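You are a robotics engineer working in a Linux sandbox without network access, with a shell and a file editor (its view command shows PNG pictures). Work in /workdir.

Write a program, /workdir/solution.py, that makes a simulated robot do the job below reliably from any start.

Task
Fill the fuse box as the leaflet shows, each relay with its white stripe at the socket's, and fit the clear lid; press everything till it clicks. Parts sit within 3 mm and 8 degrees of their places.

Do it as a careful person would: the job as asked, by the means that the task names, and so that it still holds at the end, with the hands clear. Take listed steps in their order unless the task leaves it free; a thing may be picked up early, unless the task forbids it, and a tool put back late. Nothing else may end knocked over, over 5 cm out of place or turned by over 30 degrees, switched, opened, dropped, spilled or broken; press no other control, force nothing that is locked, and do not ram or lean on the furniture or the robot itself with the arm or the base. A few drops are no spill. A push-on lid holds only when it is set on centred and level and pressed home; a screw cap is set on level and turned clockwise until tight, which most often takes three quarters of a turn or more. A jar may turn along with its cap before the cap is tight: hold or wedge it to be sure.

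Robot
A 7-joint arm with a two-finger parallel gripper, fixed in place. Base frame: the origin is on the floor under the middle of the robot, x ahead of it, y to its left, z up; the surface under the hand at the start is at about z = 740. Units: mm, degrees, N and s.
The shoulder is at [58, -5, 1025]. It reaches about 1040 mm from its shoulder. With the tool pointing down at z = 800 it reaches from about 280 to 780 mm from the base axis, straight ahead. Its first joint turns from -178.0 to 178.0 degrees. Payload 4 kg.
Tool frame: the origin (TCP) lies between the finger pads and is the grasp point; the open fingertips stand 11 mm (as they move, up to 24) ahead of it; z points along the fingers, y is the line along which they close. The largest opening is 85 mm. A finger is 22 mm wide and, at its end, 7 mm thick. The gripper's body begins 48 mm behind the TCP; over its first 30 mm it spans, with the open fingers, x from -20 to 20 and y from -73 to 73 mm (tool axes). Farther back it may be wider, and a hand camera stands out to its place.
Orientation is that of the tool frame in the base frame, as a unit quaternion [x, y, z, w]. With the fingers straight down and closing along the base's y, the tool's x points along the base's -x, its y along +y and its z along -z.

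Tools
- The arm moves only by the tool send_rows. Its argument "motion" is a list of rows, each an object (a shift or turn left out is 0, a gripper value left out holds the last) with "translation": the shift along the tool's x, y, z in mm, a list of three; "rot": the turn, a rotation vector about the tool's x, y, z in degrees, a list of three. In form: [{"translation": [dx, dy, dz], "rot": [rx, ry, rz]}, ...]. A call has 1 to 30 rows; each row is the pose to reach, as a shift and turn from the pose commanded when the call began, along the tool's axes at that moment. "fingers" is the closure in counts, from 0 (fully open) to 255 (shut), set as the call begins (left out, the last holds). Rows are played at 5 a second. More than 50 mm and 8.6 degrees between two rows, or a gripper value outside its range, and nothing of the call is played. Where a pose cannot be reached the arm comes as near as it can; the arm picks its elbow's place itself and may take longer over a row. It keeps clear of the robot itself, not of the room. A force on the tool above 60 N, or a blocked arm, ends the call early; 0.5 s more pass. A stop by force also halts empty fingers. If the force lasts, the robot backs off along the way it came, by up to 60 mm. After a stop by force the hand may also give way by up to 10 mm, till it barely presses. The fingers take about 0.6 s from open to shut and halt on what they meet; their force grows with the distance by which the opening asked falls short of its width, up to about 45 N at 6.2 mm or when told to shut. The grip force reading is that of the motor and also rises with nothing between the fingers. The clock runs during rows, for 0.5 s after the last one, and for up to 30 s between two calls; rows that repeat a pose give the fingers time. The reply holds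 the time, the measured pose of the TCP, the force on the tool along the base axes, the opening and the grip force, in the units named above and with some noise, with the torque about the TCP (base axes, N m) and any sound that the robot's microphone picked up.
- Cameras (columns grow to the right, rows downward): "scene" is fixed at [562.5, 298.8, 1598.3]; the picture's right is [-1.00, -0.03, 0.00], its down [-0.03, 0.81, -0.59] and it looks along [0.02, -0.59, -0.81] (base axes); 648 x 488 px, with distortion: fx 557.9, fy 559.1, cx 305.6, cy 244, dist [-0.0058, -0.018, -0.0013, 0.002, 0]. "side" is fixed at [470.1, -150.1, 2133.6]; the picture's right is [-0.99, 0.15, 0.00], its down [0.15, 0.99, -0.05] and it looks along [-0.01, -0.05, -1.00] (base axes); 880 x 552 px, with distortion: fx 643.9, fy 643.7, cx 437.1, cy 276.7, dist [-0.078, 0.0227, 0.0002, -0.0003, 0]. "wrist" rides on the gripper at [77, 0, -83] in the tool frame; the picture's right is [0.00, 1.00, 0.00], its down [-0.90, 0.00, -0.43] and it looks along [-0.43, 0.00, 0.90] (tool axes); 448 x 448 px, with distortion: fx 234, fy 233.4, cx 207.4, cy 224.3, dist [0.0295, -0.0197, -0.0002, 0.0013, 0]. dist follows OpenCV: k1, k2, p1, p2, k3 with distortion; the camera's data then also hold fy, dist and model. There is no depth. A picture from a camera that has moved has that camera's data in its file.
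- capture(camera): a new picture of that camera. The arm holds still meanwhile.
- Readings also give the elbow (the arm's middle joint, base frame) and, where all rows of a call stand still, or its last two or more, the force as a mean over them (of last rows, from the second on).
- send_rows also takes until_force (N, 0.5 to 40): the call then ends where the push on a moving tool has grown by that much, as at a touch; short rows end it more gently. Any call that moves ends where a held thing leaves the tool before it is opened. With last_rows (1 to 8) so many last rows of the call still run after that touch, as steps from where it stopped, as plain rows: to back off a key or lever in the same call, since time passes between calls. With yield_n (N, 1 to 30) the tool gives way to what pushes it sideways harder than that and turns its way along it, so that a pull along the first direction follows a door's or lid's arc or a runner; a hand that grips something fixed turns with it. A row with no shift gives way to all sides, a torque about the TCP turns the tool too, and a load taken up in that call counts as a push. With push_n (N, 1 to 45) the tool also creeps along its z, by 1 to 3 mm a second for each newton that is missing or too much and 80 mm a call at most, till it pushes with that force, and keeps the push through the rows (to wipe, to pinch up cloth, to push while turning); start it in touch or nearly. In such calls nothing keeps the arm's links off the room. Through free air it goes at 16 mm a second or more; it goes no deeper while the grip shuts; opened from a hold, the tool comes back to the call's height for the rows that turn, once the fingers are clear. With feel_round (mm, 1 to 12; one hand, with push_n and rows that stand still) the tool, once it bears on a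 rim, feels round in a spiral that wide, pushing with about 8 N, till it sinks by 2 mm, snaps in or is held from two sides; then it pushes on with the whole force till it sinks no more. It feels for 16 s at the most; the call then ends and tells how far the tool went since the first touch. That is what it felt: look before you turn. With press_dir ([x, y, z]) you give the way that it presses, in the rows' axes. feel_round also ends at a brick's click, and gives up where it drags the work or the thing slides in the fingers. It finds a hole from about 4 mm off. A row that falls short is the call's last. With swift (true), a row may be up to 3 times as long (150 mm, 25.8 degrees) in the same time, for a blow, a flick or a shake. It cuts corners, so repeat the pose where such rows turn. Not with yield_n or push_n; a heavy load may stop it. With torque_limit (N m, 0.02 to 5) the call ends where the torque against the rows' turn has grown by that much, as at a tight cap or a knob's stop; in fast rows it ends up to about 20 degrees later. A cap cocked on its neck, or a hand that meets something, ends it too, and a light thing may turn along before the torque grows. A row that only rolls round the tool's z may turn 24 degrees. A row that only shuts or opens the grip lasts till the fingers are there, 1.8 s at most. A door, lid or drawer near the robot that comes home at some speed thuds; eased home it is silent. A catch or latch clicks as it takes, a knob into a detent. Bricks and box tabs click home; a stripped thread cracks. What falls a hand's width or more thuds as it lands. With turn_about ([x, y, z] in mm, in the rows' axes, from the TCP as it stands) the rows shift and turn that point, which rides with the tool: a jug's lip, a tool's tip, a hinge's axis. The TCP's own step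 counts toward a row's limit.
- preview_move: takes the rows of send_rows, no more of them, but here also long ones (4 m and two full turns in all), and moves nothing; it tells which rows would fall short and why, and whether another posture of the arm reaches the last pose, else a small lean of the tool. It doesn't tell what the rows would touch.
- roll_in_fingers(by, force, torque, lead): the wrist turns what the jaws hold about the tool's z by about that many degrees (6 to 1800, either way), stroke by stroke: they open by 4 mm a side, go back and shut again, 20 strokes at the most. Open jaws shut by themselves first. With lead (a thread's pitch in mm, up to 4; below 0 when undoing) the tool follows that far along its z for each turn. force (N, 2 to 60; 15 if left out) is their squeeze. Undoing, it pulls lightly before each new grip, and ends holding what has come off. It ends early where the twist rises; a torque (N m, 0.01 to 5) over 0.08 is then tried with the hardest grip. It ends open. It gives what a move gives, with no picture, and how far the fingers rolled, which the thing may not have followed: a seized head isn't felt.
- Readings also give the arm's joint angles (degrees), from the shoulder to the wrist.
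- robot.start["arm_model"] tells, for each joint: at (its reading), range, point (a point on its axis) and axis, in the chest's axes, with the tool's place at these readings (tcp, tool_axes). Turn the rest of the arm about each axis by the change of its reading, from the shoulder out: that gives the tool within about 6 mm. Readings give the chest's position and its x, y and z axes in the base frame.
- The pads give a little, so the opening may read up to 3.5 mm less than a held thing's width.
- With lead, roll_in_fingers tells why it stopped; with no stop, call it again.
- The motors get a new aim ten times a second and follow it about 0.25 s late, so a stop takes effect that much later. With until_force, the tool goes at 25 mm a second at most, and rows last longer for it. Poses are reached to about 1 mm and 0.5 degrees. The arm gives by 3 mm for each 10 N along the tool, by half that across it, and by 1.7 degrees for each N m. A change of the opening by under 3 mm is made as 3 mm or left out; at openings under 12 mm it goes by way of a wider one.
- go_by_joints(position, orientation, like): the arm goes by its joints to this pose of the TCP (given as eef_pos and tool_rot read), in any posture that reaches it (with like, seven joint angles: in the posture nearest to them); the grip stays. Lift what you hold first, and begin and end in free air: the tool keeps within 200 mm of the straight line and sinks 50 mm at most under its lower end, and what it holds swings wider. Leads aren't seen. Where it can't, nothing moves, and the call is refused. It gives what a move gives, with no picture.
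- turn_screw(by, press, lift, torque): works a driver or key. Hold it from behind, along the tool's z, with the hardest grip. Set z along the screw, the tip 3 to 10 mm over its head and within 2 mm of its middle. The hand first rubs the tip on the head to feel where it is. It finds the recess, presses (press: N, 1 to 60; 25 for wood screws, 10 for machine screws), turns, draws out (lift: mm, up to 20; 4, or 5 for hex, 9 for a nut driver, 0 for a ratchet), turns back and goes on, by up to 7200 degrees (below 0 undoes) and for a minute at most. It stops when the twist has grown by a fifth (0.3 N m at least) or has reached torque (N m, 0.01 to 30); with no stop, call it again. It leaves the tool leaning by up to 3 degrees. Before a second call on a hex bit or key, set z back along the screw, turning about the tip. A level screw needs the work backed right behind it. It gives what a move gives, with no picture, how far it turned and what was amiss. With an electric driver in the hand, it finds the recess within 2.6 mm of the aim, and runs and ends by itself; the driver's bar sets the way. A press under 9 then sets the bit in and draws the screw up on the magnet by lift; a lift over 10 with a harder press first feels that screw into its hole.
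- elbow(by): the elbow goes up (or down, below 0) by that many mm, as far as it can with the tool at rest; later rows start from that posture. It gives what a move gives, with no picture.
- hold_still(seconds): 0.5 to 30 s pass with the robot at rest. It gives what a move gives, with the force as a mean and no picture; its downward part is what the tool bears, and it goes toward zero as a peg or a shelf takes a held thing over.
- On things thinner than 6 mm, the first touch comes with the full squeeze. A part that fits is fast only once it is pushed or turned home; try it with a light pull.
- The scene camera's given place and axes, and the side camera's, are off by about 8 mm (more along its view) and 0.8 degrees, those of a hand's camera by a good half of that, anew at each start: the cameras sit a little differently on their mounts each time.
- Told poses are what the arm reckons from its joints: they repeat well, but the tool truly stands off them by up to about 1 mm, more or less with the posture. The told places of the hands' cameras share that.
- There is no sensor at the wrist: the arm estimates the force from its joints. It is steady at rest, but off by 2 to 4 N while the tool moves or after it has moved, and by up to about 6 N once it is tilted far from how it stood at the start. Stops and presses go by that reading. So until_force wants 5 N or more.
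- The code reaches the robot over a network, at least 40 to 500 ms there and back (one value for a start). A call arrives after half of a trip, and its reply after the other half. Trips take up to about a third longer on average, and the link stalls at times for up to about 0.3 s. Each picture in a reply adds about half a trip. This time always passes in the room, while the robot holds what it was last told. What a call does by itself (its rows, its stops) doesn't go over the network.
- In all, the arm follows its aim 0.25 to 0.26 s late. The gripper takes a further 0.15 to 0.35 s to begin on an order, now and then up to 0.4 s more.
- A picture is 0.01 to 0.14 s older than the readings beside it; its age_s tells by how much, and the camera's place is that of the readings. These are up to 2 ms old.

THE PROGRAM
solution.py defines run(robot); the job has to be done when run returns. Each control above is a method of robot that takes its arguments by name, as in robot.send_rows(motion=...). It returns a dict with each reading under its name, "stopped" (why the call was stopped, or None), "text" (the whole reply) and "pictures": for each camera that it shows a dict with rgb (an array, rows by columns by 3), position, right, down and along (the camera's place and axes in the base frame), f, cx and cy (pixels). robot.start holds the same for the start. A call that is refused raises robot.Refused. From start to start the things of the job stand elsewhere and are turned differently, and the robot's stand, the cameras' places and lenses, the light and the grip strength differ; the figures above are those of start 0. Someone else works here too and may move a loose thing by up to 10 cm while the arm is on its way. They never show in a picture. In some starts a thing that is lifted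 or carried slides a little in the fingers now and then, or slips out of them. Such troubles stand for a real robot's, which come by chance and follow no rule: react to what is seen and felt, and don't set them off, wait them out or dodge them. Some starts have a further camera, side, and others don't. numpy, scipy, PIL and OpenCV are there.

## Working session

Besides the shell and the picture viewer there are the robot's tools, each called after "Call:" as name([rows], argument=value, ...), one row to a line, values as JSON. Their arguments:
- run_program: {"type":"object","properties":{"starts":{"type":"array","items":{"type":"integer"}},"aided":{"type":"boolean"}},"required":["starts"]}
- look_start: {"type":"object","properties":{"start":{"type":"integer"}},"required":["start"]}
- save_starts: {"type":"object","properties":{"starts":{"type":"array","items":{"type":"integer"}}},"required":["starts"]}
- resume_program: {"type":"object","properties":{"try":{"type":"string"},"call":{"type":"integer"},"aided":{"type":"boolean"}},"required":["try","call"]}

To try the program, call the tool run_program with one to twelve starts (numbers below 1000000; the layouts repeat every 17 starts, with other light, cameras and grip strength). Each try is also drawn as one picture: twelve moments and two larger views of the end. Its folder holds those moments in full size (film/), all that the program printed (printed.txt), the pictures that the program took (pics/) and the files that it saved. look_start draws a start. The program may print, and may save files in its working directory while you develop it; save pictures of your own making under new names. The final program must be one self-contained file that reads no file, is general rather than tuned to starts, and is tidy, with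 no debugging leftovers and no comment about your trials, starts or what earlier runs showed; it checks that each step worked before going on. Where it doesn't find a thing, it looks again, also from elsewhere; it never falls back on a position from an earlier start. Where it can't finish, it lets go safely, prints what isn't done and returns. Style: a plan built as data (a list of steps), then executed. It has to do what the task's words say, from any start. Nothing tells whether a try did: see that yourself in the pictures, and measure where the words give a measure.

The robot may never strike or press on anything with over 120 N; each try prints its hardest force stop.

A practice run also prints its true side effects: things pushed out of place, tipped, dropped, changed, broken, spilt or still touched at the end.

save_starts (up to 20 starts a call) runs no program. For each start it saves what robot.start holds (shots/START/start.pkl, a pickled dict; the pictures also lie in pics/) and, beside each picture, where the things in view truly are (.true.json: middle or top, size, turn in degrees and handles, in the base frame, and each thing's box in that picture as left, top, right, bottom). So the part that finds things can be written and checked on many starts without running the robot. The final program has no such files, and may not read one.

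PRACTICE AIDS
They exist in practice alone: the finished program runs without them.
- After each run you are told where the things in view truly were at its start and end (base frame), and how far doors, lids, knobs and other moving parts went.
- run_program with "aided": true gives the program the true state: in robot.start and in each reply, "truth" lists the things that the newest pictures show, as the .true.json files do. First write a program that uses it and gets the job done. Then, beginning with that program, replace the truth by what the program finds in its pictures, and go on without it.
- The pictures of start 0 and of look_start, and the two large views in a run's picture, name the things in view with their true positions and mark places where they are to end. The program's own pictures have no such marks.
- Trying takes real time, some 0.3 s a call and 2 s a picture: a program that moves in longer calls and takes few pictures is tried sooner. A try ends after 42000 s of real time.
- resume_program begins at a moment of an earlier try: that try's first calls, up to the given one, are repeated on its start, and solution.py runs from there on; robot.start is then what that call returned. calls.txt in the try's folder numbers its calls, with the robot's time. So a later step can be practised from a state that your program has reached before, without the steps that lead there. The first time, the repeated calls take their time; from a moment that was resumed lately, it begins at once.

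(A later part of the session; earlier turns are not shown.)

```bash
cd /workdir; wc -l src/*.py solution.py; awk 'length>120 {print FILENAME": "FNR": "length}' src/*.py; cat dev/build.sh; cat src/a_geometry.py src/b_arm.py
```

```text
   164 src/a_geometry.py
   311 src/b_arm.py
   183 src/c_pictures.py
   310 src/d_things.py
   393 src/e_bench.py
   182 src/f_planner.py
   313 src/g_job.py
  1856 solution.py
  3712 total
src/c_pictures.py: 91: 123
src/e_bench.py: 382: 127
src/f_planner.py: 89: 124
src/f_planner.py: 96: 121
src/f_planner.py: 137: 122
#!/bin/sh
cd /workdir
if [ "$1" = final ]; then cat src/*.py > solution.py; else cat src/*.py dev/trace.py > solution.py; fi
python -m py_compile solution.py && wc -l solution.py
import contextlib
import copy
import itertools
import math
from collections import Counter
from dataclasses import dataclass
from functools import partial

import cv2
import numpy as np
from scipy import ndimage
from scipy.spatial.transform import Rotation

# ---------------------------------------------------------------- geometry

X, Y, Z = np.eye(3)
CORNERS = np.array(list(itertools.product((-1.0, 1.0), repeat=3)))


def frame(rotation=None, place=(0, 0, 0)):
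    result = np.eye(4)
    if rotation is not None:
        result[:3, :3] = rotation
    result[:3, 3] = place
    return result


def shift(x=0.0, y=0.0, z=0.0):
    return frame(None, (x, y, z))


def turn(axis, degrees):
    return frame(Rotation.from_rotvec(np.asarray(axis, float) * math.radians(degrees)).as_matrix())


def nudge(values):
    """Frames from rows of three shifts (mm) and a rotation vector (degrees)."""
    values = np.asarray(values, float)
    rows = values.reshape(-1, 6)
    result = np.tile(np.eye(4), (len(rows), 1, 1))
    result[:, :3, :3], result[:, :3, 3] = Rotation.from_rotvec(rows[:, 3:], degrees=True).as_matrix(), rows[:, :3]
    return result.reshape(values.shape[:-1] + (4, 4))


def inverse(pose):
    return frame(pose[:3, :3].T, -pose[:3, :3].T @ pose[:3, 3])


def apply(pose, points):
    return np.asarray(points, float) @ pose[:3, :3].T + pose[:3, 3]


def raised(poses, by):
    return shift(z=by) @ poses


def unit(vectors):
    return vectors / np.maximum(np.linalg.norm(vectors, axis=-1, keepdims=True), 1e-9)


def rotation_vector(pose):
    return Rotation.from_matrix(pose[:3, :3]).as_rotvec(degrees=True)


def apart(a, b):
    """Distance and angle between two poses."""
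    step = inverse(a) @ b
    return np.linalg.norm(step[:3, 3]), np.linalg.norm(rotation_vector(step))


def between(a, b, share):
    step = inverse(a) @ b
    return a @ nudge(np.r_[step[:3, 3], rotation_vector(step)] * share)


def angle(a, b):
    return math.degrees(math.acos(np.clip(unit(a) @ unit(b), -1, 1)))


def swung(pose, axis, onto):
    """The pose, turned on the spot by the shortest way so that the axis comes to lie along onto."""
    return frame(turn(unit(np.cross(axis, onto)), angle(axis, onto))[:3, :3] @ pose[:3, :3], pose[:3, 3])


def heading(vector):
    return math.degrees(math.atan2(vector[1], vector[0]))


class Solids:
    """A set of cuboids, each a frame and three half sizes."""

    def __init__(self, frames=(), halves=()):
        self.frames = np.array(frames, float).reshape(-1, 4, 4)
        self.halves = np.array(halves, float).reshape(-1, 3)

    @classmethod
    def spans(cls, *spans):
        """From rows (x0, x1, y0, y1, z0, z1)."""
        spans = np.array(spans, float).reshape(-1, 3, 2)
        return cls([frame(None, s.mean(1)) for s in spans], np.abs(spans[..., 1] - spans[..., 0]) / 2)

    def __len__(self):
        return len(self.halves)

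    def __add__(self, other):
        return Solids(np.concatenate([self.frames, other.frames]), np.concatenate([self.halves, other.halves]))

    def __getitem__(self, index):
        return Solids(self.frames[index], self.halves[index])

    def at(self, pose):
        return Solids(pose @ self.frames, self.halves)

    def grown(self, margin):
        return Solids(self.frames, self.halves + margin)

    def corners(self):
        local = CORNERS * self.halves[:, None]
        return np.einsum("nij,nkj->nki", self.frames[:, :3, :3], local) + self.frames[:, None, :3, 3]

    def depths(self, eye, rays):
        """How far along each ray (n, 3) from the eye each cuboid is met; inf for a miss."""
        origin = np.einsum("mji,mj->mi", self.frames[:, :3, :3], eye - self.frames[:, :3, 3])
        along = np.einsum("mji,nj->nmi", self.frames[:, :3, :3], rays)
        along = np.where(np.abs(along) < 1e-9, 1e-9, along)
        a, b = (-self.halves - origin) / along, (self.halves - origin) / along
        near, far = np.minimum(a, b).max(-1), np.maximum(a, b).min(-1)
        return np.where((near <= far) & (near > 0), near, np.inf)

    def hide(self, eye, points):
        """Which points these cuboids hide from the eye."""
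        if not len(self):
            return np.zeros(len(points), bool)
        return self.depths(eye, points - eye).min(1) < 1

    def reach(self, points):
        """The points in each cuboid's frame, and their distances from it."""
        local = np.tensordot(points, self.frames[:, :3, :3], (-1, 1))
        local -= np.einsum("oji,oj->oi", self.frames[:, :3, :3], self.frames[:, :3, 3])
        return local, np.linalg.norm(np.maximum(np.abs(local) - self.halves, 0), axis=-1)

    def gap(self, other, poses=None, enough=40.0):
        """The least clearance to the other set (below 0: overlap), for each pose of this one."""
        poses = np.eye(4)[None] if poses is None else np.asarray(poses).reshape(-1, 4, 4)
        result = np.full(len(poses), enough)
        if not len(self) or not len(poses):
            return result
        mine, radii = poses[:, None] @ self.frames, np.linalg.norm(self.halves, axis=1)
        centres = mine[..., :3, 3]
        middle = centres.mean((0, 1))
        other = other[other.reach(middle)[1] < (np.linalg.norm(centres - middle, axis=-1) + radii).max() + enough]
        offset, distance = other.reach(centres)
        p, h, o = np.nonzero(distance - radii[:, None] < enough)
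        if len(p):
            t, a, b = offset[p, h, o], self.halves[h], other.halves[o]
            axes = np.einsum("nji,njk->nki", other.frames[o, :3, :3], mine[p, h, :3, :3])
            crossed = np.cross(axes[:, :, None], np.eye(3)[None, None]).reshape(-1, 9, 3)
            lines = unit(np.concatenate([axes, np.broadcast_to(np.eye(3), axes.shape), crossed], 1))
            gaps = (np.abs(np.einsum("nli,ni->nl", lines, t)) - np.einsum("nli,ni->nl", np.abs(lines), b)
                    - np.einsum("nlk,nk->nl", np.abs(lines @ axes.transpose(0, 2, 1)), a))
            gaps[np.linalg.norm(lines, axis=-1) < 0.5] = -np.inf
            np.minimum.at(result, p, gaps.max(1))
        return result


# ---------------------------------------------------------------- the arm

TABLE_LEVEL = 740.0
DOWN = turn(Y, 180)
CAMERA = frame([[0, -0.9028, -0.43], [1, 0, 0], [0, -0.43, 0.9028]], (77, 0, -83))
FULL_OPENING = 85.0
FINGER_HALF_WIDTH = 11.0
TOUCH_FORCE = 6.0
FELL_SHORT = "the arm fell short"


class Trouble(Exception):
    """Something did not go as planned; the message says what."""


def tip_depth(opening):
    """How far the fingertips stand ahead of the TCP."""
    return math.sqrt(57.15 ** 2 - (opening / 2 - 5.4) ** 2) - 33.0


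def fingertips(opening, down_to=None):
    """The two pads and their backs; with down_to, the room that they sweep as they close to that opening."""
    inner = opening if down_to is None else down_to
    tip, half = max(tip_depth(opening), tip_depth(inner)), FINGER_HALF_WIDTH
    return Solids.spans(*[span for s in (-1, 1) for span in (
        (-half, half, s * inner / 2, s * (opening / 2 + 7), tip - 38, tip),
        (-8, 8, s * (inner / 2 + 7), s * (opening / 2 + 13.5), tip - 38, tip - 4.5))])


def knuckles(opening):
    tip, side = tip_depth(opening), opening / 2
    return Solids.spans(*[span for s in (-1, 1) for span in (
        (-12, 12, s * (side + 2), s * (side + 15), tip - 38, tip - 18),
        (-20, 20, s * side, s * (side + 32), tip - 75, tip - 36))])


PALM = Solids.spans((-21, 21, -80, 80, -85, -44), (-21, 38, -80, 80, -85, -62))
HAND_BODY = Solids.spans(
    (-23, 23, -75, 75, -115, -46),
    (-41, 41, -41, 41, -145, -62),
    (-62, -35, -23, 23, -138, -82),
    (35, 110, -22, 22, -122, -68),
    (35, 94, -54, 54, -185, -135),
    (-50, 50, -50, 50, -360, -140))


def hand(opening):
    return fingertips(opening) + knuckles(opening) + HAND_BODY


class Kinematics:
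    """The arm as a ball shoulder, an elbow and a ball wrist."""

    SWIVELS = np.arange(-50.0, 51.0, 10.0)

    def __init__(self, start):
        model = start["arm_model"]
        points = np.array(model["point"])
        self.shoulder = np.r_[points[0, :2], points[1, 2]] + start["chest position"]
        self.upper = np.linalg.norm(points[3] - points[1])
        self.fore = np.linalg.norm(points[5] - points[3])
        self.tool = np.linalg.norm(model["tcp"] - points[5])
        self.low, self.high = np.array(model["range"]).T
        self.low[3] = 12.0

    def pose(self, q):
        return (frame(None, self.shoulder) @ turn(Z, q[0]) @ turn(Y, q[1]) @ shift(z=self.upper)
                @ turn(Z, -q[2]) @ turn(Y, q[3]) @ shift(z=self.fore)
                @ turn(Z, -q[4]) @ turn(Y, q[5]) @ turn(Z, 180 - q[6]) @ shift(z=self.tool))

    def joints(self, poses):
        """Joint angles (pose, swivel of the elbow, joint) and each solution's room to the limits."""
        poses = np.asarray(poses).reshape(-1, 4, 4)
        wrist = poses[:, :3, 3] - self.tool * poses[:, :3, 2] - self.shoulder
        reach = np.linalg.norm(wrist, axis=1, keepdims=True)
        line = wrist / reach
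        foot = (self.upper ** 2 - self.fore ** 2 + reach ** 2) / (2 * reach)
        height = np.sqrt(np.maximum(self.upper ** 2 - foot ** 2, 1e-3))
        up = unit(Z - line[:, 2:] * line)
        swivel = np.radians(self.SWIVELS)[:, None]
        out = np.cos(swivel) * up[:, None] + np.sin(swivel) * np.cross(line, up)[:, None]
        elbow = (foot * line)[:, None] + height[:, None] * out
        upper, fore = unit(elbow), unit(wrist[:, None] - elbow)
        hinge = np.cross(out, line[:, None])
        rest = np.stack([np.cross(hinge, fore), hinge, fore], -2) @ (poses[:, None, :3, :3] * (-1, -1, 1))
        q = np.degrees(np.stack([
            np.arctan2(upper[..., 1], upper[..., 0]),
            np.arccos(np.clip(upper[..., 2], -1, 1)),
            -np.arctan2(hinge[..., 2], -np.cross(hinge, upper)[..., 2]),
            np.arccos(np.clip((upper * fore).sum(-1), -1, 1)),
            -np.arctan2(rest[..., 1, 2], rest[..., 0, 2]),
            np.arccos(np.clip(rest[..., 2, 2], -1, 1)),
            -np.arctan2(rest[..., 2, 1], -rest[..., 2, 0])], -1))
        room = np.minimum(q - self.low, self.high - q).min(-1)
        return q, np.where(reach < self.upper + self.fore, room, -90.0)

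    def strain(self, poses):
        """Per pose and swivel: 0 for an easy posture, growing towards the limits, inf beyond them.

        The wrist must stay bent wherever the arm puts its elbow, or it may turn over.
        """
        q, room = self.joints(poses)
        likely = q[:, np.abs(self.SWIVELS) <= 30]
        bend = (likely[..., 5] * (np.abs(likely[..., 4]) < 125)).min(1, keepdims=True)
        cost = (self.SWIVELS / 25) ** 2 + (np.maximum(25 - room, 0) / 10) ** 2 + (np.maximum(35 - bend, 0) / 10) ** 2
        return q, np.where((room > 4) & (bend > 12), cost, np.inf)

    def ease(self, *stages):
        """The strain of the best posture that serves all stages; each stage lists one pose per candidate."""
        solved = [self.strain(poses) for poses in stages]
        cost = np.max([c for _, c in solved], 0)
        for (a, _), (b, _) in zip(solved, solved[1:]):
            cost[np.abs(a - b).max(-1) > 70] = np.inf
        return cost.min(1)

    def posture(self, *poses):
        """Joint angles at the first pose from which the following ones are best reached, or None."""
        q, cost = self.strain(poses)
        cost = cost.max(0)
        cost[np.abs(q - q[0]).max((0, 2)) > 70] = np.inf
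        return q[0, cost.argmin()] if np.isfinite(cost.min()) else None

    def serves(self, joints, *poses):
        """Whether these joint angles are a posture for the first pose from which the others can be reached."""
        q, room = self.joints(poses)
        misfit = np.maximum(np.abs(q[0] - joints)[:, 3:].max(-1), np.abs(q[0, :, 1] - abs(joints[1])))
        return misfit.min() < 25 and (room[1:, misfit.argmin()] > 2).all()

    def aloft(self, place):
        """An easy pose, high above the table, on the way from the shoulder to the place."""
        return (frame(None, (*self.shoulder[:2], TABLE_LEVEL + 340)) @ turn(Z, heading(place - self.shoulder))
                @ shift(x=460) @ turn(Z, 180) @ DOWN)


class Arm:
    """Moves and grips, and keeps the newest readings."""

    def __init__(self, robot):
        self.robot = robot
        self.kinematics = Kinematics(robot.start)
        self.state = robot.start
        self.asked_opening = FULL_OPENING
        self.clicks = 0

    @property
    def pose(self):
        return frame(Rotation.from_quat(self.state["tool_rot"]).as_matrix(), self.state["eef_pos"])

    @property
    def opening(self):
        return self.state["opening"]

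    @property
    def joints(self):
        return np.array(self.state["joint angles"])

    def send(self, steps, **options):
        """Plays steps given in the tool's frame, in one call."""
        motion = [{"translation": step[:3, 3].tolist(), "rot": rotation_vector(step).tolist()} for step in steps]
        try:
            self.state = self.robot.send_rows(motion=motion, **options)
        except self.robot.Refused as refusal:
            raise Trouble(f"a move was refused: {refusal}") from None
        self.clicks += any(word in str(self.state.get("heard")) for word in ("snap", "click"))
        return self.state["stopped"]

    def follow(self, path, step=45.0, swing=8.0, rest=1, **options):
        """Goes through the poses on straight lines; returns why it was stopped, or None."""
        rows, here = [], self.pose
        for pose in path:
            distance, degrees = apart(here, pose)
            count = max(1, math.ceil(max(distance / step, degrees / swing)))
            rows += [between(here, pose, k / count) for k in range(1, count + 1)]
            here = pose
        rows += [here] * rest
        origin = self.pose
        for first in range(0, len(rows), 30):
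            part = rows[first:first + 30]
            stopped = self.send([inverse(origin) @ row for row in part], **options)
            origin = part[-1]
            if stopped:
                return stopped
            distance, degrees = apart(self.pose, origin)
            if distance > 15 or degrees > 5:
                return FELL_SHORT
        return None

    def move(self, goal):
        stopped = self.follow([goal])
        if stopped == FELL_SHORT:
            stopped = self.follow([goal])
        if stopped:
            raise Trouble(stopped)

    def lower(self, goal, step):
        """Creeps towards the goal, step mm a row; returns whether it met something."""
        stopped = self.follow([goal], step, rest=0, until_force=TOUCH_FORCE)
        if stopped and "force" not in stopped:
            raise Trouble(stopped)
        return bool(stopped)

    def feel_for_hole(self):
        """Bears lightly on a rim and feels round until the held thing sinks, then lets up."""
        for options in ({"push_n": 12, "feel_round": 4}, {"push_n": 2}):
            self.send([np.eye(4)] * 3, press_dir=(-self.pose[2, :3]).tolist(), **options)

    def press(self, force):
        """Bears straight down until the push has grown to that force, and lets up.

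        The arm yields at its shoulder, so only an aim that swings about the shoulder pushes with no side force.
        """
        def swing(angles, **options):
            pivot = frame(None, self.kinematics.shoulder)
            axis = unit(np.cross(Z, self.pose[:3, 3] - pivot[:3, 3]))
            return self.send([inverse(self.pose) @ pivot @ turn(axis, a) @ inverse(pivot) @ self.pose for a in angles],
                             **options)

        at_rest = self.state["wrist_force"][2]
        if force > 40 and swing([0.4, 0.8, 1.2, 1.2]):
            return
        missing = force + at_rest - self.state["wrist_force"][2]
        swing(0.16 * np.arange(1, 31), until_force=float(np.clip(missing, 5, 40)))

    def settle(self, goal, within=0.25):
        """Works off what is left of the way to the goal."""
        for _ in range(3):
            distance, degrees = apart(self.pose, goal)
            if distance <= within and degrees <= 2 * within:
                return
            self.follow([goal])

    def grip(self, opening):
        opening = min(opening, FULL_OPENING)
        if opening != self.asked_opening:
            self.asked_opening = opening
            self.send([np.eye(4)] * 2, fingers=round(255 * (1 - opening / FULL_OPENING)))

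    def raise_elbow(self):
        if abs(self.joints[2]) > 30:
            with contextlib.suppress(self.robot.Refused):
                self.state = self.robot.elbow(by=300)

    def unwind(self):
        """Rises well clear of the bench, and there goes by the joints into an easy posture, the wrist first."""
        easy = self.kinematics.aloft(self.pose[:3, 3])
        if self.pose[2, 3] < easy[2, 3] - 50:
            self.go([raised(self.pose, 50)])
            self.go([frame(self.pose[:3, :3], easy[:3, 3])])
        stops = [np.r_[self.joints[:5], bend, self.joints[6]] for bend in (-10, 10, 35) if self.joints[5] < bend]
        for joints in stops + [self.kinematics.posture(easy)]:
            pose = self.kinematics.pose(joints)
            with contextlib.suppress(self.robot.Refused):
                self.state = self.robot.go_by_joints(position=pose[:3, 3].tolist(), like=joints.tolist(),
                                                     orientation=Rotation.from_matrix(pose[:3, :3]).as_quat().tolist())

    def route(self, goal, joints, moving, obstacles, margin):
        """Poses along a way, straight in the joints or by raised points, that keeps the margin; or None."""
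        start = self.pose

        def over(pose, by):
            for inward in (0, 40, 80, 120):
                back = unit((self.kinematics.shoulder - pose[:3, 3]) * (1, 1, 0)) * inward
                higher = frame(None, back + (0, 0, by)) @ pose
                q = self.kinematics.posture(higher)
                if q is not None:
                    return [(higher, q)]
            return []

        def leg(a, b):
            count = max(2, math.ceil(np.abs(b[1] - a[1]).max() / 4), math.ceil(apart(a[0], b[0])[0] / 15))
            ends = [inverse(self.kinematics.pose(q)) @ pose for pose, q in (a, b)]
            return [self.kinematics.pose(a[1] + (b[1] - a[1]) * s) @ between(*ends, s)
                    for s in np.linspace(0, 1, count + 1)[1:]]

        least = min(margin, *(moving.gap(obstacles, [start, goal]) - 1))
        for first, last in ((0, 0), (50, 0), (0, 50), (50, 50), (110, 50), (50, 110), (110, 110), (180, 180)):
            stops = ([(start, self.joints)] + (over(start, first) if first else [])
                     + (over(goal, last) if last else []) + [(goal, joints)])
            path = [pose for a, b in zip(stops, stops[1:]) for pose in leg(a, b)]
            if moving.gap(obstacles, path).min() >= least:
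                return path
        return None

    def go(self, path):
        """Follows a path through free air, leaving out poses that lie close; returns whether it got to the end."""
        rows, here = [], self.pose
        for pose, after in zip(path, path[1:] + [None]):
            distance, degrees = (np.inf, np.inf) if after is None else apart(here, after)
            if distance > 36 or degrees > 8:
                rows.append(pose)
                here = pose
        stopped = self.follow(rows)
        if stopped not in (None, FELL_SHORT):
            raise Trouble(stopped)
        return not stopped

    def travel(self, goal, obstacles, load=Solids(), then=(), margin=20.0):
        """Goes to the goal through free air, in a posture that also serves the poses that follow."""
        joints = self.kinematics.posture(goal, *then)
        if joints is None:
            raise Trouble("a pose is out of reach")
        for attempt in range(4):
            if attempt > 1 or self.joints[5] < 0:
                self.unwind()
            self.raise_elbow()
            path = self.route(goal, joints, hand(self.opening) + load, obstacles, margin)
            if path and self.go(path) and (attempt > 1 or self.kinematics.serves(self.joints, goal, *then)):
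                self.settle(goal, 1.5)
                return
        raise Trouble("the arm finds no way to a pose")
```

```bash
cd /workdir; cat src/c_pictures.py
```

```text
# ---------------------------------------------------------------- pictures

# Each paint's tint, as log(red / green) and log(blue / green), less that of the board.
TINTS = {"red": (0.95, 0.03), "pink": (0.26, 0.29), "blue": (-0.56, 0.58), "green": (-0.85, -0.34),
         "yellow": (0.0, -1.0), "orange": (0.45, -0.65), "grey": (-0.10, 0.18), "brass": (0.08, -0.6)}


def sample(image, pixels):
    """Interpolated values of an image at pixels (..., 2)."""
    flat = pixels.reshape(-1, 2).astype(np.float32)
    padded = np.resize(flat, (len(flat) // 1024 + 1, 1024, 2))
    values = cv2.remap(image, padded, None, cv2.INTER_LINEAR, borderMode=cv2.BORDER_REPLICATE)
    return values.reshape(-1, *image.shape[2:])[:len(flat)].reshape(pixels.shape[:-1] + image.shape[2:])


def ramp(values, low, high):
    return np.clip((values - low) / (high - low), 0, 1)


def tint(rgb):
    logs = np.log(rgb + 8)
    return logs[..., ::2] - logs[..., 1:2]


class View:
    """One picture and the camera that took it."""

    def __init__(self, picture, board_tint=None):
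        self.rgb = np.asarray(picture["rgb"], np.float32)
        self.focal = np.array([picture["f"], picture.get("fy", picture["f"])])
        self.centre = np.array([picture["cx"], picture["cy"]])
        self.dist = np.array(picture.get("dist", np.zeros(5)), float)
        axes = np.column_stack([picture["right"], picture["down"], picture["along"]])
        self.pose = frame(Rotation.from_matrix(axes).as_matrix(), picture["position"])
        self.board_tint = board_tint
        self.clear = np.zeros(self.rgb.shape[:2], np.float32)
        self.clear[3:-3, 3:-3] = 1
        self.paints = {}

    @property
    def eye(self):
        return self.pose[:3, 3]

    def pixels(self, points):
        """Where points, given in the camera's frame, lie in the picture."""
        depth = np.maximum(points[..., 2], 1.0)
        x, y = np.clip(points[..., 0] / depth, -1.3, 1.3), np.clip(points[..., 1] / depth, -1.3, 1.3)
        k1, k2, p1, p2, k3 = self.dist
        r = x * x + y * y
        gain = 1 + r * (k1 + r * (k2 + r * k3))
        return np.stack([x * gain + 2 * p1 * x * y + p2 * (r + 2 * x * x),
                         y * gain + 2 * p2 * x * y + p1 * (r + 2 * y * y)], -1) * self.focal + self.centre

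    def project(self, points):
        return self.pixels(apply(inverse(self.pose), points))

    def on_level(self, pixels, height):
        """The points at that height that the pixels show."""
        ideal = cv2.undistortPoints((np.reshape(pixels, (-1, 1, 2)) - self.centre) / self.focal, np.eye(3), self.dist)
        rays = np.column_stack([ideal[:, 0], np.ones(len(ideal))]) @ self.pose[:3, :3].T
        return self.eye + rays * (height - self.eye[2]) / np.minimum(rays[:, 2:], -1e-3)

    def shows(self, points):
        return sample(self.clear, self.project(points)) > 0.99

    def cover(self, solids):
        """Marks the pixels that these cuboids take up as not to be used."""
        for corners in solids.at(inverse(self.pose)).corners():
            if corners[:, 2].max() > 0:
                outline = cv2.convexHull(np.round(self.pixels(corners)).astype(np.int32))
                cv2.fillConvexPoly(self.clear, outline, 0.0)

    def without(self, solids):
        view = copy.copy(self)
        view.clear = self.clear.copy()
        view.cover(solids)
        return view

    def within(self, solids):
        view = copy.copy(self)
        view.clear = self.clear - self.without(solids).clear
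        return view

    def lighter_than(self, solids):
        """The same view, in which nothing that is as dark as these cuboids counts as grey."""
        view, light = copy.copy(self), cv2.GaussianBlur(self.rgb.mean(-1), (0, 0), 0.7) + 8
        dark = light[self.within(solids).clear > 0]
        if len(dark):
            view.paints = {"grey": self.paint("grey") * ramp(light / np.percentile(dark, 40), 1.4, 1.8).astype(np.float32)}
        return view

    def relative_tint(self, rgb, colour):
        """As a complex number: 0 for the board's tint and 1 for that of the paint."""
        return (tint(rgb) - self.board_tint) @ (1, 1j) / complex(*TINTS[colour])

    def paint(self, colour):
        """For each pixel, from 0 to 1, how much it looks like that paint."""
        if colour not in self.paints:
            ratio = self.relative_tint(cv2.GaussianBlur(self.rgb, (0, 0), 0.7), colour)
            likeness = ramp(ratio.real, 0.3, 0.6) * ramp(np.abs(np.angle(ratio, deg=True)), 28, 18)
            if colour == "grey":
                likeness *= ramp(ratio.real, 2.2, 1.8)
            self.paints[colour] = likeness.astype(np.float32)
        return self.paints[colour]

    def printed(self, colour):
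        """The same for that paint together with the white labels and print on it."""
        if (colour, "printed") not in self.paints:
            nearby = cv2.dilate(cv2.blur(self.paint(colour), (3, 3)), np.ones((17, 17), np.uint8))
            either = np.maximum(self.paint(colour), self.paint("grey") * ramp(nearby, 0.2, 0.5).astype(np.float32))
            self.paints[colour, "printed"] = cv2.morphologyEx(either, cv2.MORPH_CLOSE, np.ones((5, 5), np.uint8))
        return self.paints[colour, "printed"]

    def find_edges(self, shape, seen, reach, colour=None, hiders=Solids()):
        """Looks across the edges of the shape, at the pose seen in the camera's frame, for the true ones.

        With a colour it looks only for the outline of that paint.
        """
        points, lines = apply(seen, shape.edge_points), shape.edge_lines @ seen[:3, :3].T
        pixels = self.pixels(points)
        along = self.pixels(points + lines) - pixels
        solids = shape.solids.at(seen)
        usable = (sample(self.clear, pixels) > 0.99) & (np.hypot(*along.T) > 0.15)
        usable &= ~(solids.grown(-0.15) + hiders.at(seen)).hide(np.zeros(3), points)
        aside = unit(np.cross(lines, points)) * 0.3
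        left, right = (solids.hide(np.zeros(3), 2 * (points + k * aside)) for k in (-1, 1))
        index = np.flatnonzero(usable & (left != right) if colour else usable)
        pixels, along = pixels[index], unit(along[index])
        across = along[:, ::-1] * (1, -1) * np.where(right[index], 1, -1)[:, None]
        steps = np.arange(-reach - 1, reach + 1.01, 0.25)
        line = pixels[:, None] + steps[:, None] * across[:, None]
        image = self.paint(colour) if colour else self.rgb
        profile = np.mean([sample(image, line + k * along[:, None]) for k in (-1.0, 0.0, 1.0)], 0)
        change = profile[:, 6:] - profile[:, :-6]
        slope = 150 * np.maximum(change, 0) if colour else np.linalg.norm(change, axis=-1)
        peak = (slope[:, 1:-1] >= slope[:, 2:]) & (slope[:, 1:-1] >= slope[:, :-2])
        merit = peak * slope[:, 1:-1] * np.exp(-(steps[4:-4] / reach) ** 2) * (sample(self.clear, line[:, 4:-4]) > 0.99)
        row, best = np.arange(len(index)), merit.argmax(1)
        before, strength, after = (slope[row, best + k] for k in range(3))
        offset = steps[4:-4][best] + 0.125 * (after - before) / np.maximum(2 * strength - before - after, 1e-3)
        weight = (merit[row, best] > 0) * strength ** 2 / (strength ** 2 + 25 ** 2)
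        return index, pixels + np.clip(offset, -reach, reach)[:, None] * across, across, weight


class Shape:
    """Cuboids and flat marks, with points along their edges."""

    def __init__(self, spans, marks=(), spacing=2.0):
        self.solids = Solids.spans(*spans)
        points, lines = [], []
        for span in np.array([*spans, *marks], float).reshape(-1, 3, 2):
            for axis, (low, high) in enumerate(span):
                count = round((high - low) / spacing)
                stations = [sorted({*limits}) for limits in span]
                stations[axis] = low + (np.arange(count) + 0.5) * (high - low) / max(count, 1)
                points += list(itertools.product(*stations))
                lines += [np.eye(3)[axis]] * (len(points) - len(lines))
        self.edge_points, self.edge_lines = np.array(points), np.array(lines)


def fit_edges(shape, views, relate, spread, passes, hiders=Solids()):
    """Fits values x so that the shape, at the poses relate(x) in the cameras' frames, meets the pictures' edges.

    A pass is a reach in pixels and a colour or None. Returns x and the share of the edges that is borne out.
    """
    x, prior = np.zeros(len(spread)), np.diag(1 / np.square(spread))
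    for reach, colour in passes:
        found = [view.find_edges(shape, seen, reach, colour, hiders) for view, seen in zip(views, relate(x))]
        weight = np.concatenate([match[3] for match in found])

        def misses(values):
            return np.concatenate([((view.pixels(apply(seen, shape.edge_points[index])) - pixels) * across).sum(1)
                                   for view, seen, (index, pixels, across, _) in zip(views, relate(values), found)])

        miss = misses(x)
        slopes = np.column_stack([(misses(x + 0.01 * step) - miss) / 0.01 for step in np.eye(len(x))])
        for _ in range(4):
            trust = weight / (1 + (miss / (0.3 * reach)) ** 2)
            step = np.linalg.solve(slopes.T * trust @ slopes + prior, slopes.T @ (trust * miss) + prior @ x)
            x, miss = x - step, miss - slopes @ step
    return x, (weight * np.exp(-miss ** 2)).sum() / max(len(weight), 20)
```

```bash
cd /workdir; cat src/d_things.py
```

```text
# ---------------------------------------------------------------- the things of the job

# The box's frame lies under its middle on the board; x runs along the rows and y from the fuses to the relays.
RELAY_SOCKETS = [(x, 27) for x in (-57, -19, 19, 57)]
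FUSE_SOCKETS = [(x, -26) for x in range(-66, 67, 22)]
BOX = Shape([(-102, 102, -64, 64, 0.5, 8), (-85, 85, -52, 52, 8, 25), (-81.5, 81.5, -48.5, 48.5, 25, 31)]
            + [(x - 17.1, x + 17.1, y - 17.1, y + 17.1, 31, 56) for x, y in RELAY_SOCKETS]
            + [(x - 9.8, x + 9.8, y - 8.8, y + 8.8, 31, 41.5) for x, y in FUSE_SOCKETS],
            marks=[mark for x, y in RELAY_SOCKETS for mark in (
                (x - 11.1, x + 11.1, y - 17.3, y - 15.3, 56, 56), (x - 11.1, x + 11.1, y - 17.3, y - 17.3, 46.5, 56))],
            spacing=3.0)
BOARD_THICKNESS = 9.0
BOARD = Solids.spans((-355, 355, -160, 130, -100, 0))
BOARD_LABEL = Solids.spans((-65, 65, -151, -135, -1, 0))
GROUND = BOARD + Solids.spans((-900, 900, -450, 400, -100, -BOARD_THICKNESS))
LEAFLET = Solids.spans((-240, 235, 0, 100, -12, 315)).at(shift(y=151) @ turn(X, -28))
FENCE = Solids.spans((-900, 900, 340, 500, 0, 900), (590, 900, -900, 900, 0, 900))
WORK_AREA = np.array([(-520, -330), (520, 200)])

QUARTER_TURNS = [frame(matrix.round()) for matrix in Rotation.create_group("O").as_matrix()]


def face_points(xs, ys, zs):
    return np.array(list(itertools.product(xs, ys, zs)), float)


def facing(view, pose, points, normal):
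    """How squarely the view sees these points of a face of the part; 0 for those that are hidden."""
    cosine = unit(apply(inverse(pose), view.eye) - points.mean(0)) @ normal
    return max(cosine - 0.12, 0) * view.shows(apply(pose, points))


def fuse_marks(colour, views, pose):
    """How well the pictures show the label on the end where this pose has it, and none on the other."""
    if colour == "grey":
        return pose[2, 2]
    score, dividing = 0.0, 0.62 if colour == "pink" else 0.32
    for view, side in itertools.product(views, (-1, 1)):
        label = face_points((-3, 0, 3), (-2.5, 0, 2.5), [12 * side])
        depth = view.relative_tint(sample(view.rgb, view.project(apply(pose, label))).mean(0), colour).real
        score += side * facing(view, pose, label, side * Z).mean() * np.clip((dividing - depth) / 0.25, -1, 1)
    return score


def relay_marks(colour, views, pose):
    """How well the pictures show the stripe and the pins where this pose has them."""
    along = range(-8, 9, 4)
    faces = ((Z, face_points(along, [-11.4], [12.5]), face_points(range(-11, 12, 2), range(-11, 12, 2), [12.5])),
             (-Y, face_points(along, [-14], [9.5]), face_points(range(-11, 12, 2), [-14], range(-10, 11, 2))))
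    pins = np.array([(x, y, z) for x, y in ((-8.5, 0), (8.5, 0), (0, 8.5), (0, -8)) for z in (-15, -18, -21)], float)
    score = 0.0
    for view in views:
        for normal, stripe, face in faces:
            light, usual = (np.log(sample(view.rgb, view.project(apply(pose, points))).min(-1) + 8)
                            for points in (stripe, face))
            white = ramp(light - np.median(usual), 0.1, 0.4)
            score += (facing(view, pose, stripe, normal) * (white - 0.3)).mean()
        pixels = view.project(apply(pose, pins))
        shown = ~RELAY.solids.hide(apply(inverse(pose), view.eye), pins) * sample(view.clear, pixels)
        own = sample(view.paint(colour), pixels)
        if pose[2, 2] < -0.7:
            score += 2 * (shown * (0.7 - own)).mean()
        else:
            own *= colour != "grey"
            score += 2 * (shown * (sample(view.paint("brass"), pixels) * (1 - own) - 0.2 - 0.3 * own)).mean()
    return score


class Kind(Shape):
    """A kind of loose part. Its frame lies in the middle of its body, the first cuboid, with z to its top.

    It is home with its frame at the height seat, at any of the given turns about z; way_in higher it would rest on
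    the socket's rim, at the shorts higher the socket holds it, and hover higher it is clear of all in the box. A grip
    is a cuboid, the axis across which it is taken and an extra cost. read_marks tells its sides apart.
    """

    def __init__(self, name, spans, seat, way_in, shorts, hover, turns, grips, spacing, marks=(), pins=(),
                 read_marks=None):
        super().__init__(spans, marks, spacing)
        self.name, self.turns, self.grips, self.read_marks = name, turns, grips, read_marks
        self.seat, self.way_in, self.shorts, self.hover, self.top = seat, way_in, shorts, hover, spans[-1][-1]
        self.plain = Shape(spans, spacing=spacing)
        self.whole = Solids.spans(*spans, *pins)
        self.half = self.solids.halves[0]
        points, normals, areas = [], [], []
        for axis, side in itertools.product(range(3), (-1, 1)):
            counts = np.maximum(np.round(self.half / spacing), 1).astype(int)
            stations = [(np.arange(n) + 0.5) / n * 2 * h - h for n, h in zip(counts, self.half)]
            stations[axis] = [side * self.half[axis]]
            face = list(face_points(*stations))
            points += face
            normals += [side * np.eye(3)[axis]] * len(face)
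            areas += [4 * self.half.prod() / self.half[axis] / len(face)] * len(face)
        self.skin, self.normals, self.areas = np.array(points), np.array(normals), np.array(areas)


FUSE_BODY = (-7, 7, -6, 6, -12, 12)
RELAY_BODY = (-14, 14, -14, 14, -12.5, 12.5)
LID_HANDLE = (-24, 24, -7, 7, 24.2, 39.8)
FUSE = Kind("fuse", [FUSE_BODY], seat=44.0, way_in=10.0, shorts=(0, 5.5), hover=34.0, turns=(0, 180), spacing=1.6,
            grips=[(FUSE_BODY, axis, 0) for axis in range(3)],
            marks=[(-5.75, 5.75, -4.85, 4.85, 12, 12)], read_marks=fuse_marks)
RELAY = Kind("relay", [RELAY_BODY], seat=56.3, way_in=12.0, shorts=(0, 5.5, 8), hover=36.0, turns=(0,), spacing=2.4,
             grips=[(RELAY_BODY, 0, 0), (RELAY_BODY, 1, 0), ((-10, 10, -10, 10, -23.5, 12.5), 2, 8)],
             marks=[(-11, 11, -14, -8.8, 12.5, 12.5), (-11, 11, -14, -14, 6.3, 12.5)],
             pins=[(-9.5, 9.5, -11.5, 9.5, -23.5, -12.5)], read_marks=relay_marks)
LID = Kind("lid", [(-85, 85, -52, 52, -24.2, 24.2), LID_HANDLE], seat=50.0, way_in=6.0, shorts=(0,),
           hover=52.0, turns=(0, 180), spacing=6.0, grips=[(LID_HANDLE, 1, 0), (LID_HANDLE, 0, 1)])
KINDS = {"red": [FUSE], "pink": [FUSE], "green": [FUSE], "yellow": [FUSE], "blue": [RELAY, FUSE],
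         "orange": [RELAY], "grey": [LID, RELAY, FUSE]}


@dataclass(eq=False)
class Part:
    kind: Kind
    colour: str
    pose: np.ndarray
    fitted: bool = False
    earlier_poses: tuple = ()

    def __str__(self):
        return "lid" if self.kind is LID else f"{self.colour} {self.kind.name}"

    @property
    def place(self):
        return self.pose[:3, 3]

    @property
    def solids(self):
        return self.kind.whole.at(self.pose)

    @property
    def spare(self):
        """Whether this is the white fuse, which the leaflet does not call for."""
        return self.kind is FUSE and self.colour == "grey"


def solids_of(parts):
    return sum((part.solids for part in parts), Solids())


def coverage(kind, colour, views, poses):
    """For each pose, how many pixels under the part show its paint less those that do not, and how many could.

    Faces that look sideways take on the table's tint, so there a missing paint counts for little.
    """
    poses = np.reshape(poses, (-1, 4, 4))
    strict = 0.15 + 0.85 * ramp(poses[:, 2, :3] @ kind.normals.T, 0.2, 0.7)
    score, most = np.zeros(len(poses)), np.zeros(len(poses))
    for view in views:
        seen = inverse(view.pose) @ poses
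        points = kind.skin @ seen[:, :3, :3].transpose(0, 2, 1) + seen[:, None, :3, 3]
        square = -(kind.normals @ seen[:, :3, :3].transpose(0, 2, 1) * points).sum(-1)
        pixels = view.pixels(points)
        area = np.maximum(square, 0) * kind.areas * view.focal.prod() / np.maximum(points[..., 2], 30) ** 3
        area *= sample(view.clear, pixels)
        painted, printed = sample(view.paint(colour), pixels), sample(view.printed(colour), pixels)
        score += (area * (0.3 * painted + 0.7 * printed - strict * (1 - printed))).sum(1)
        most += (area * np.maximum(strict, printed)).sum(1)
    return score, np.maximum(most, 1)


def likeness(part, views):
    """From -1 to 1: how much the pictures look like the part at its pose; 0 where they do not show the place."""
    score, most = coverage(part.kind, part.colour, views, part.pose)
    return score[0] / (most[0] + 20)


def painted_share(part, views):
    """How much of the part's visible body shows its own paint."""
    painted, whole = 0.0, 1e-6
    for view in views:
        points = apply(part.pose, part.kind.skin)
        rays, pixels = view.eye - points, view.project(points)
        square = (part.kind.normals @ part.pose[:3, :3].T * rays).sum(1) / np.linalg.norm(rays, axis=1) ** 3
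        area = np.maximum(square, 0) * part.kind.areas * sample(view.clear, pixels) * 1e3
        painted, whole = painted + area @ sample(view.paint(part.colour), pixels), whole + area.sum()
    return painted / whole


def search(kind, colour, views, poses, spread, ground, count):
    """Improves the poses by trial, in ever finer steps, and favours those near the ground; returns the best."""
    chance, poses = np.random.default_rng(0), np.array(poses)
    for scale in 0.75 ** np.arange(9):
        steps = chance.normal(size=(len(poses), max(400 // len(poses), 6), 6)) * spread * scale
        steps[:, 0] = 0
        steps = nudge(steps)
        tries = steps @ poses[:, None]
        tries[..., :3, 3] = poses[:, None, :3, 3] + steps[..., :3, 3]
        scores = coverage(kind, colour, views, tries)[0]
        if ground:
            scores -= 0.3 * np.abs(scores) * ramp(np.abs(kind.solids.gap(ground, tries) - 4), 9, 20)
        scores = scores.reshape(len(poses), -1)
        order = np.argsort(-scores.max(1))[:max(len(poses) * 2 // 3, count)]
        poses = tries[order, scores.argmax(1)[order]]
    return poses[:count]


def sharpen(shape, views, pose, spread=(3, 3, 3, 8, 8, 8), reaches=(3, 2, 1.5), axes=np.eye(4), hiders=Solids()):
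    """Moves and turns the shape, along the given axes, until its edges meet those in the pictures."""
    centre = frame(axes[:3, :3], pose[:3, 3])
    attitude = inverse(centre) @ pose
    x, support = fit_edges(shape, views, lambda x: [inverse(v.pose) @ centre @ nudge(x) @ attitude for v in views],
                           spread, [(reach, None) for reach in reaches], hiders.at(inverse(pose)))
    return centre @ nudge(x) @ attitude, support


def best_fit(fits):
    return max(fits, key=lambda fit: fit[1])


def borne_out(part, view):
    """Whether the picture shows the part at its pose, give or take a little."""
    pose, support = sharpen(part.kind, [view], part.pose, (1, 1, 0.5, 0.5, 0.5, 2), (3, 2, 1.5))
    return apart(pose, part.pose)[0] < 3 and support + 0.25 * likeness(part, [view]) > 0.35


def fit_part(kind, views, pose, ground):
    """The better of a free fit and one that rests flat on the ground, if there is any, with its support."""
    free, support = sharpen(kind, views, pose)
    if ground is None:
        return free, support
    gap = kind.whole.gap(ground, free)[0]
    fits = [(free, support - 0.05 - 0.2 * ramp(gap, 2, 8) - 0.6 * ramp(-gap, 2, 10))]
    axis = pose[:3, np.abs(pose[2, :3]).argmax()]
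    axis = axis * np.sign(axis[2])
    flat = swung(pose, axis, Z)
    level = flat[2, 3] + 100 - ground.depths(flat[:3, 3] + 100 * Z, -Z[None]).min()
    drop = kind.whole.at(flat).corners()[..., 2].min() - level
    if angle(axis, Z) < 20 and abs(drop) < 8:
        fits.append(sharpen(kind, views, raised(flat, -drop), (3, 3, 0.4, 0.01, 0.01, 6), (4, 3, 2, 1.5)))
    return best_fit(fits)


def lookalikes(kind, colour, views, pose):
    """The ways to turn the part that leave its outline nearly the same; of those that only the marks tell, the best."""
    groups = {}
    for quarter in QUARTER_TURNS:
        sizes = np.abs(quarter[:3, :3]) @ kind.half
        if np.abs(sizes - kind.half).max() <= 2:
            groups.setdefault((*sizes, *quarter[:3, 2]), []).append(pose @ quarter)
    return [max(group, key=lambda option: kind.read_marks(colour, views, option)) for group in groups.values()]


def dark_spots(views, place):
    """Points over the bench near the place, best first, where all views see something darker than its ground."""
    span = range(-180, 181, 4)
    points = place * (1, 1, 0) + face_points(span, span, TABLE_LEVEL + np.arange(52, 145, 4))
    merit = np.zeros(len(points))
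    for view in views:
        light = cv2.GaussianBlur(view.rgb.max(-1), (0, 0), 1.0) + 10
        around = cv2.morphologyEx(light, cv2.MORPH_CLOSE, np.ones((45, 45), np.uint8))
        dark = cv2.erode(ramp(around / light, 1.15, 1.6).astype(np.float32), np.ones((5, 5), np.uint8))
        pixels = view.project(points)
        merit += sample(view.clear, pixels) * (sample(dark, pixels) - 0.5)
    merit = ndimage.gaussian_filter(np.exp(merit).reshape(len(span), len(span), -1), 1.5).ravel()
    for _ in range(4):
        distance = np.linalg.norm(points - points[merit.argmax()], axis=1)
        yield np.average(points[distance < 25], 0, merit[distance < 25] ** 6)
        merit[distance < 45] = 1e-3


def lid_guesses(views, place, ground):
    """Sets of rough poses of the lid: level ones by its grey, then tilted ones under what may be its dark handle."""
    yaws, tilts = range(0, 180, 10), range(-30, 31, 10)
    yield search(LID, "grey", views, [shift(*place) @ turn(Z, yaw) for yaw in yaws], (15, 15, 5, 1, 1, 6), ground, 6)
    for handle in dark_spots(views, place):
        poses = np.array([shift(*handle) @ turn(Z, yaw) @ turn(X, roll) @ turn(Y, pitch) @ shift(z=-32)
                          for yaw, roll, pitch in itertools.product(yaws, tilts, tilts)])
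        yield poses[np.argsort(-coverage(LID, "grey", views, poses)[0])[:12]]


def locate_lid(views, place, ground):
    def merit(fit):
        return fit[1] + likeness(Part(LID, "grey", fit[0]), views)

    fits = []
    for guesses in lid_guesses(views, place, ground):
        rough, _ = max((sharpen(LID, views, pose, (8, 8, 8, 6, 6, 6), (reach, 7, 5, 3, 2))
                        for pose in guesses for reach in (7, 12)), key=merit)
        resting = LID.whole.gap(ground, rough)[0] < 5
        fits.append(fit_part(LID, views, rough, ground if resting else None))
        if merit(fits[-1]) > 1.28:
            break
    return max(fits, key=merit)


def locate_plug(kind, colour, views, place, ground):
    """A fuse or relay is found by its paint, as if it stood or lay flat, or else askew."""
    def fit_from(attitudes, count):
        starts = [frame(None, place) @ turn(Z, yaw) @ attitude for attitude in attitudes for yaw in range(0, 180, 15)]
        poses = search(kind, colour, views, starts, (5, 5, 5, 10, 10, 12), ground, count)
        rough = best_fit(sharpen(kind.plain, views, pose, reaches=(reach, 3, 2, 1.5))
                         for pose, reach in zip(poses, itertools.cycle((3, 7))))[0]
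        fits = [fit_part(kind, views, pose, ground) for pose in lookalikes(kind, colour, views, rough)]
        return max(fits, key=lambda fit: kind.read_marks(colour, views, fit[0]) + 5 * fit[1])

    flat = fit_from([np.eye(4), turn(X, 90), turn(Y, 90)], 6)
    if flat[1] > 0.48:
        return flat
    askew = fit_from([turn(axis, tilt) for axis in (X, Y) for tilt in (-60, -30, 30, 60)], 16)
    return askew if askew[1] > max(flat[1] + 0.03, 0.46) else flat


def locate(kind, colour, views, place, ground):
    """Finds a part near the place; returns it and the share of its edges that is borne out."""
    pose, support = locate_lid(views, place, ground) if kind is LID else locate_plug(kind, colour, views, place, ground)
    return Part(kind, colour, pose), support
```

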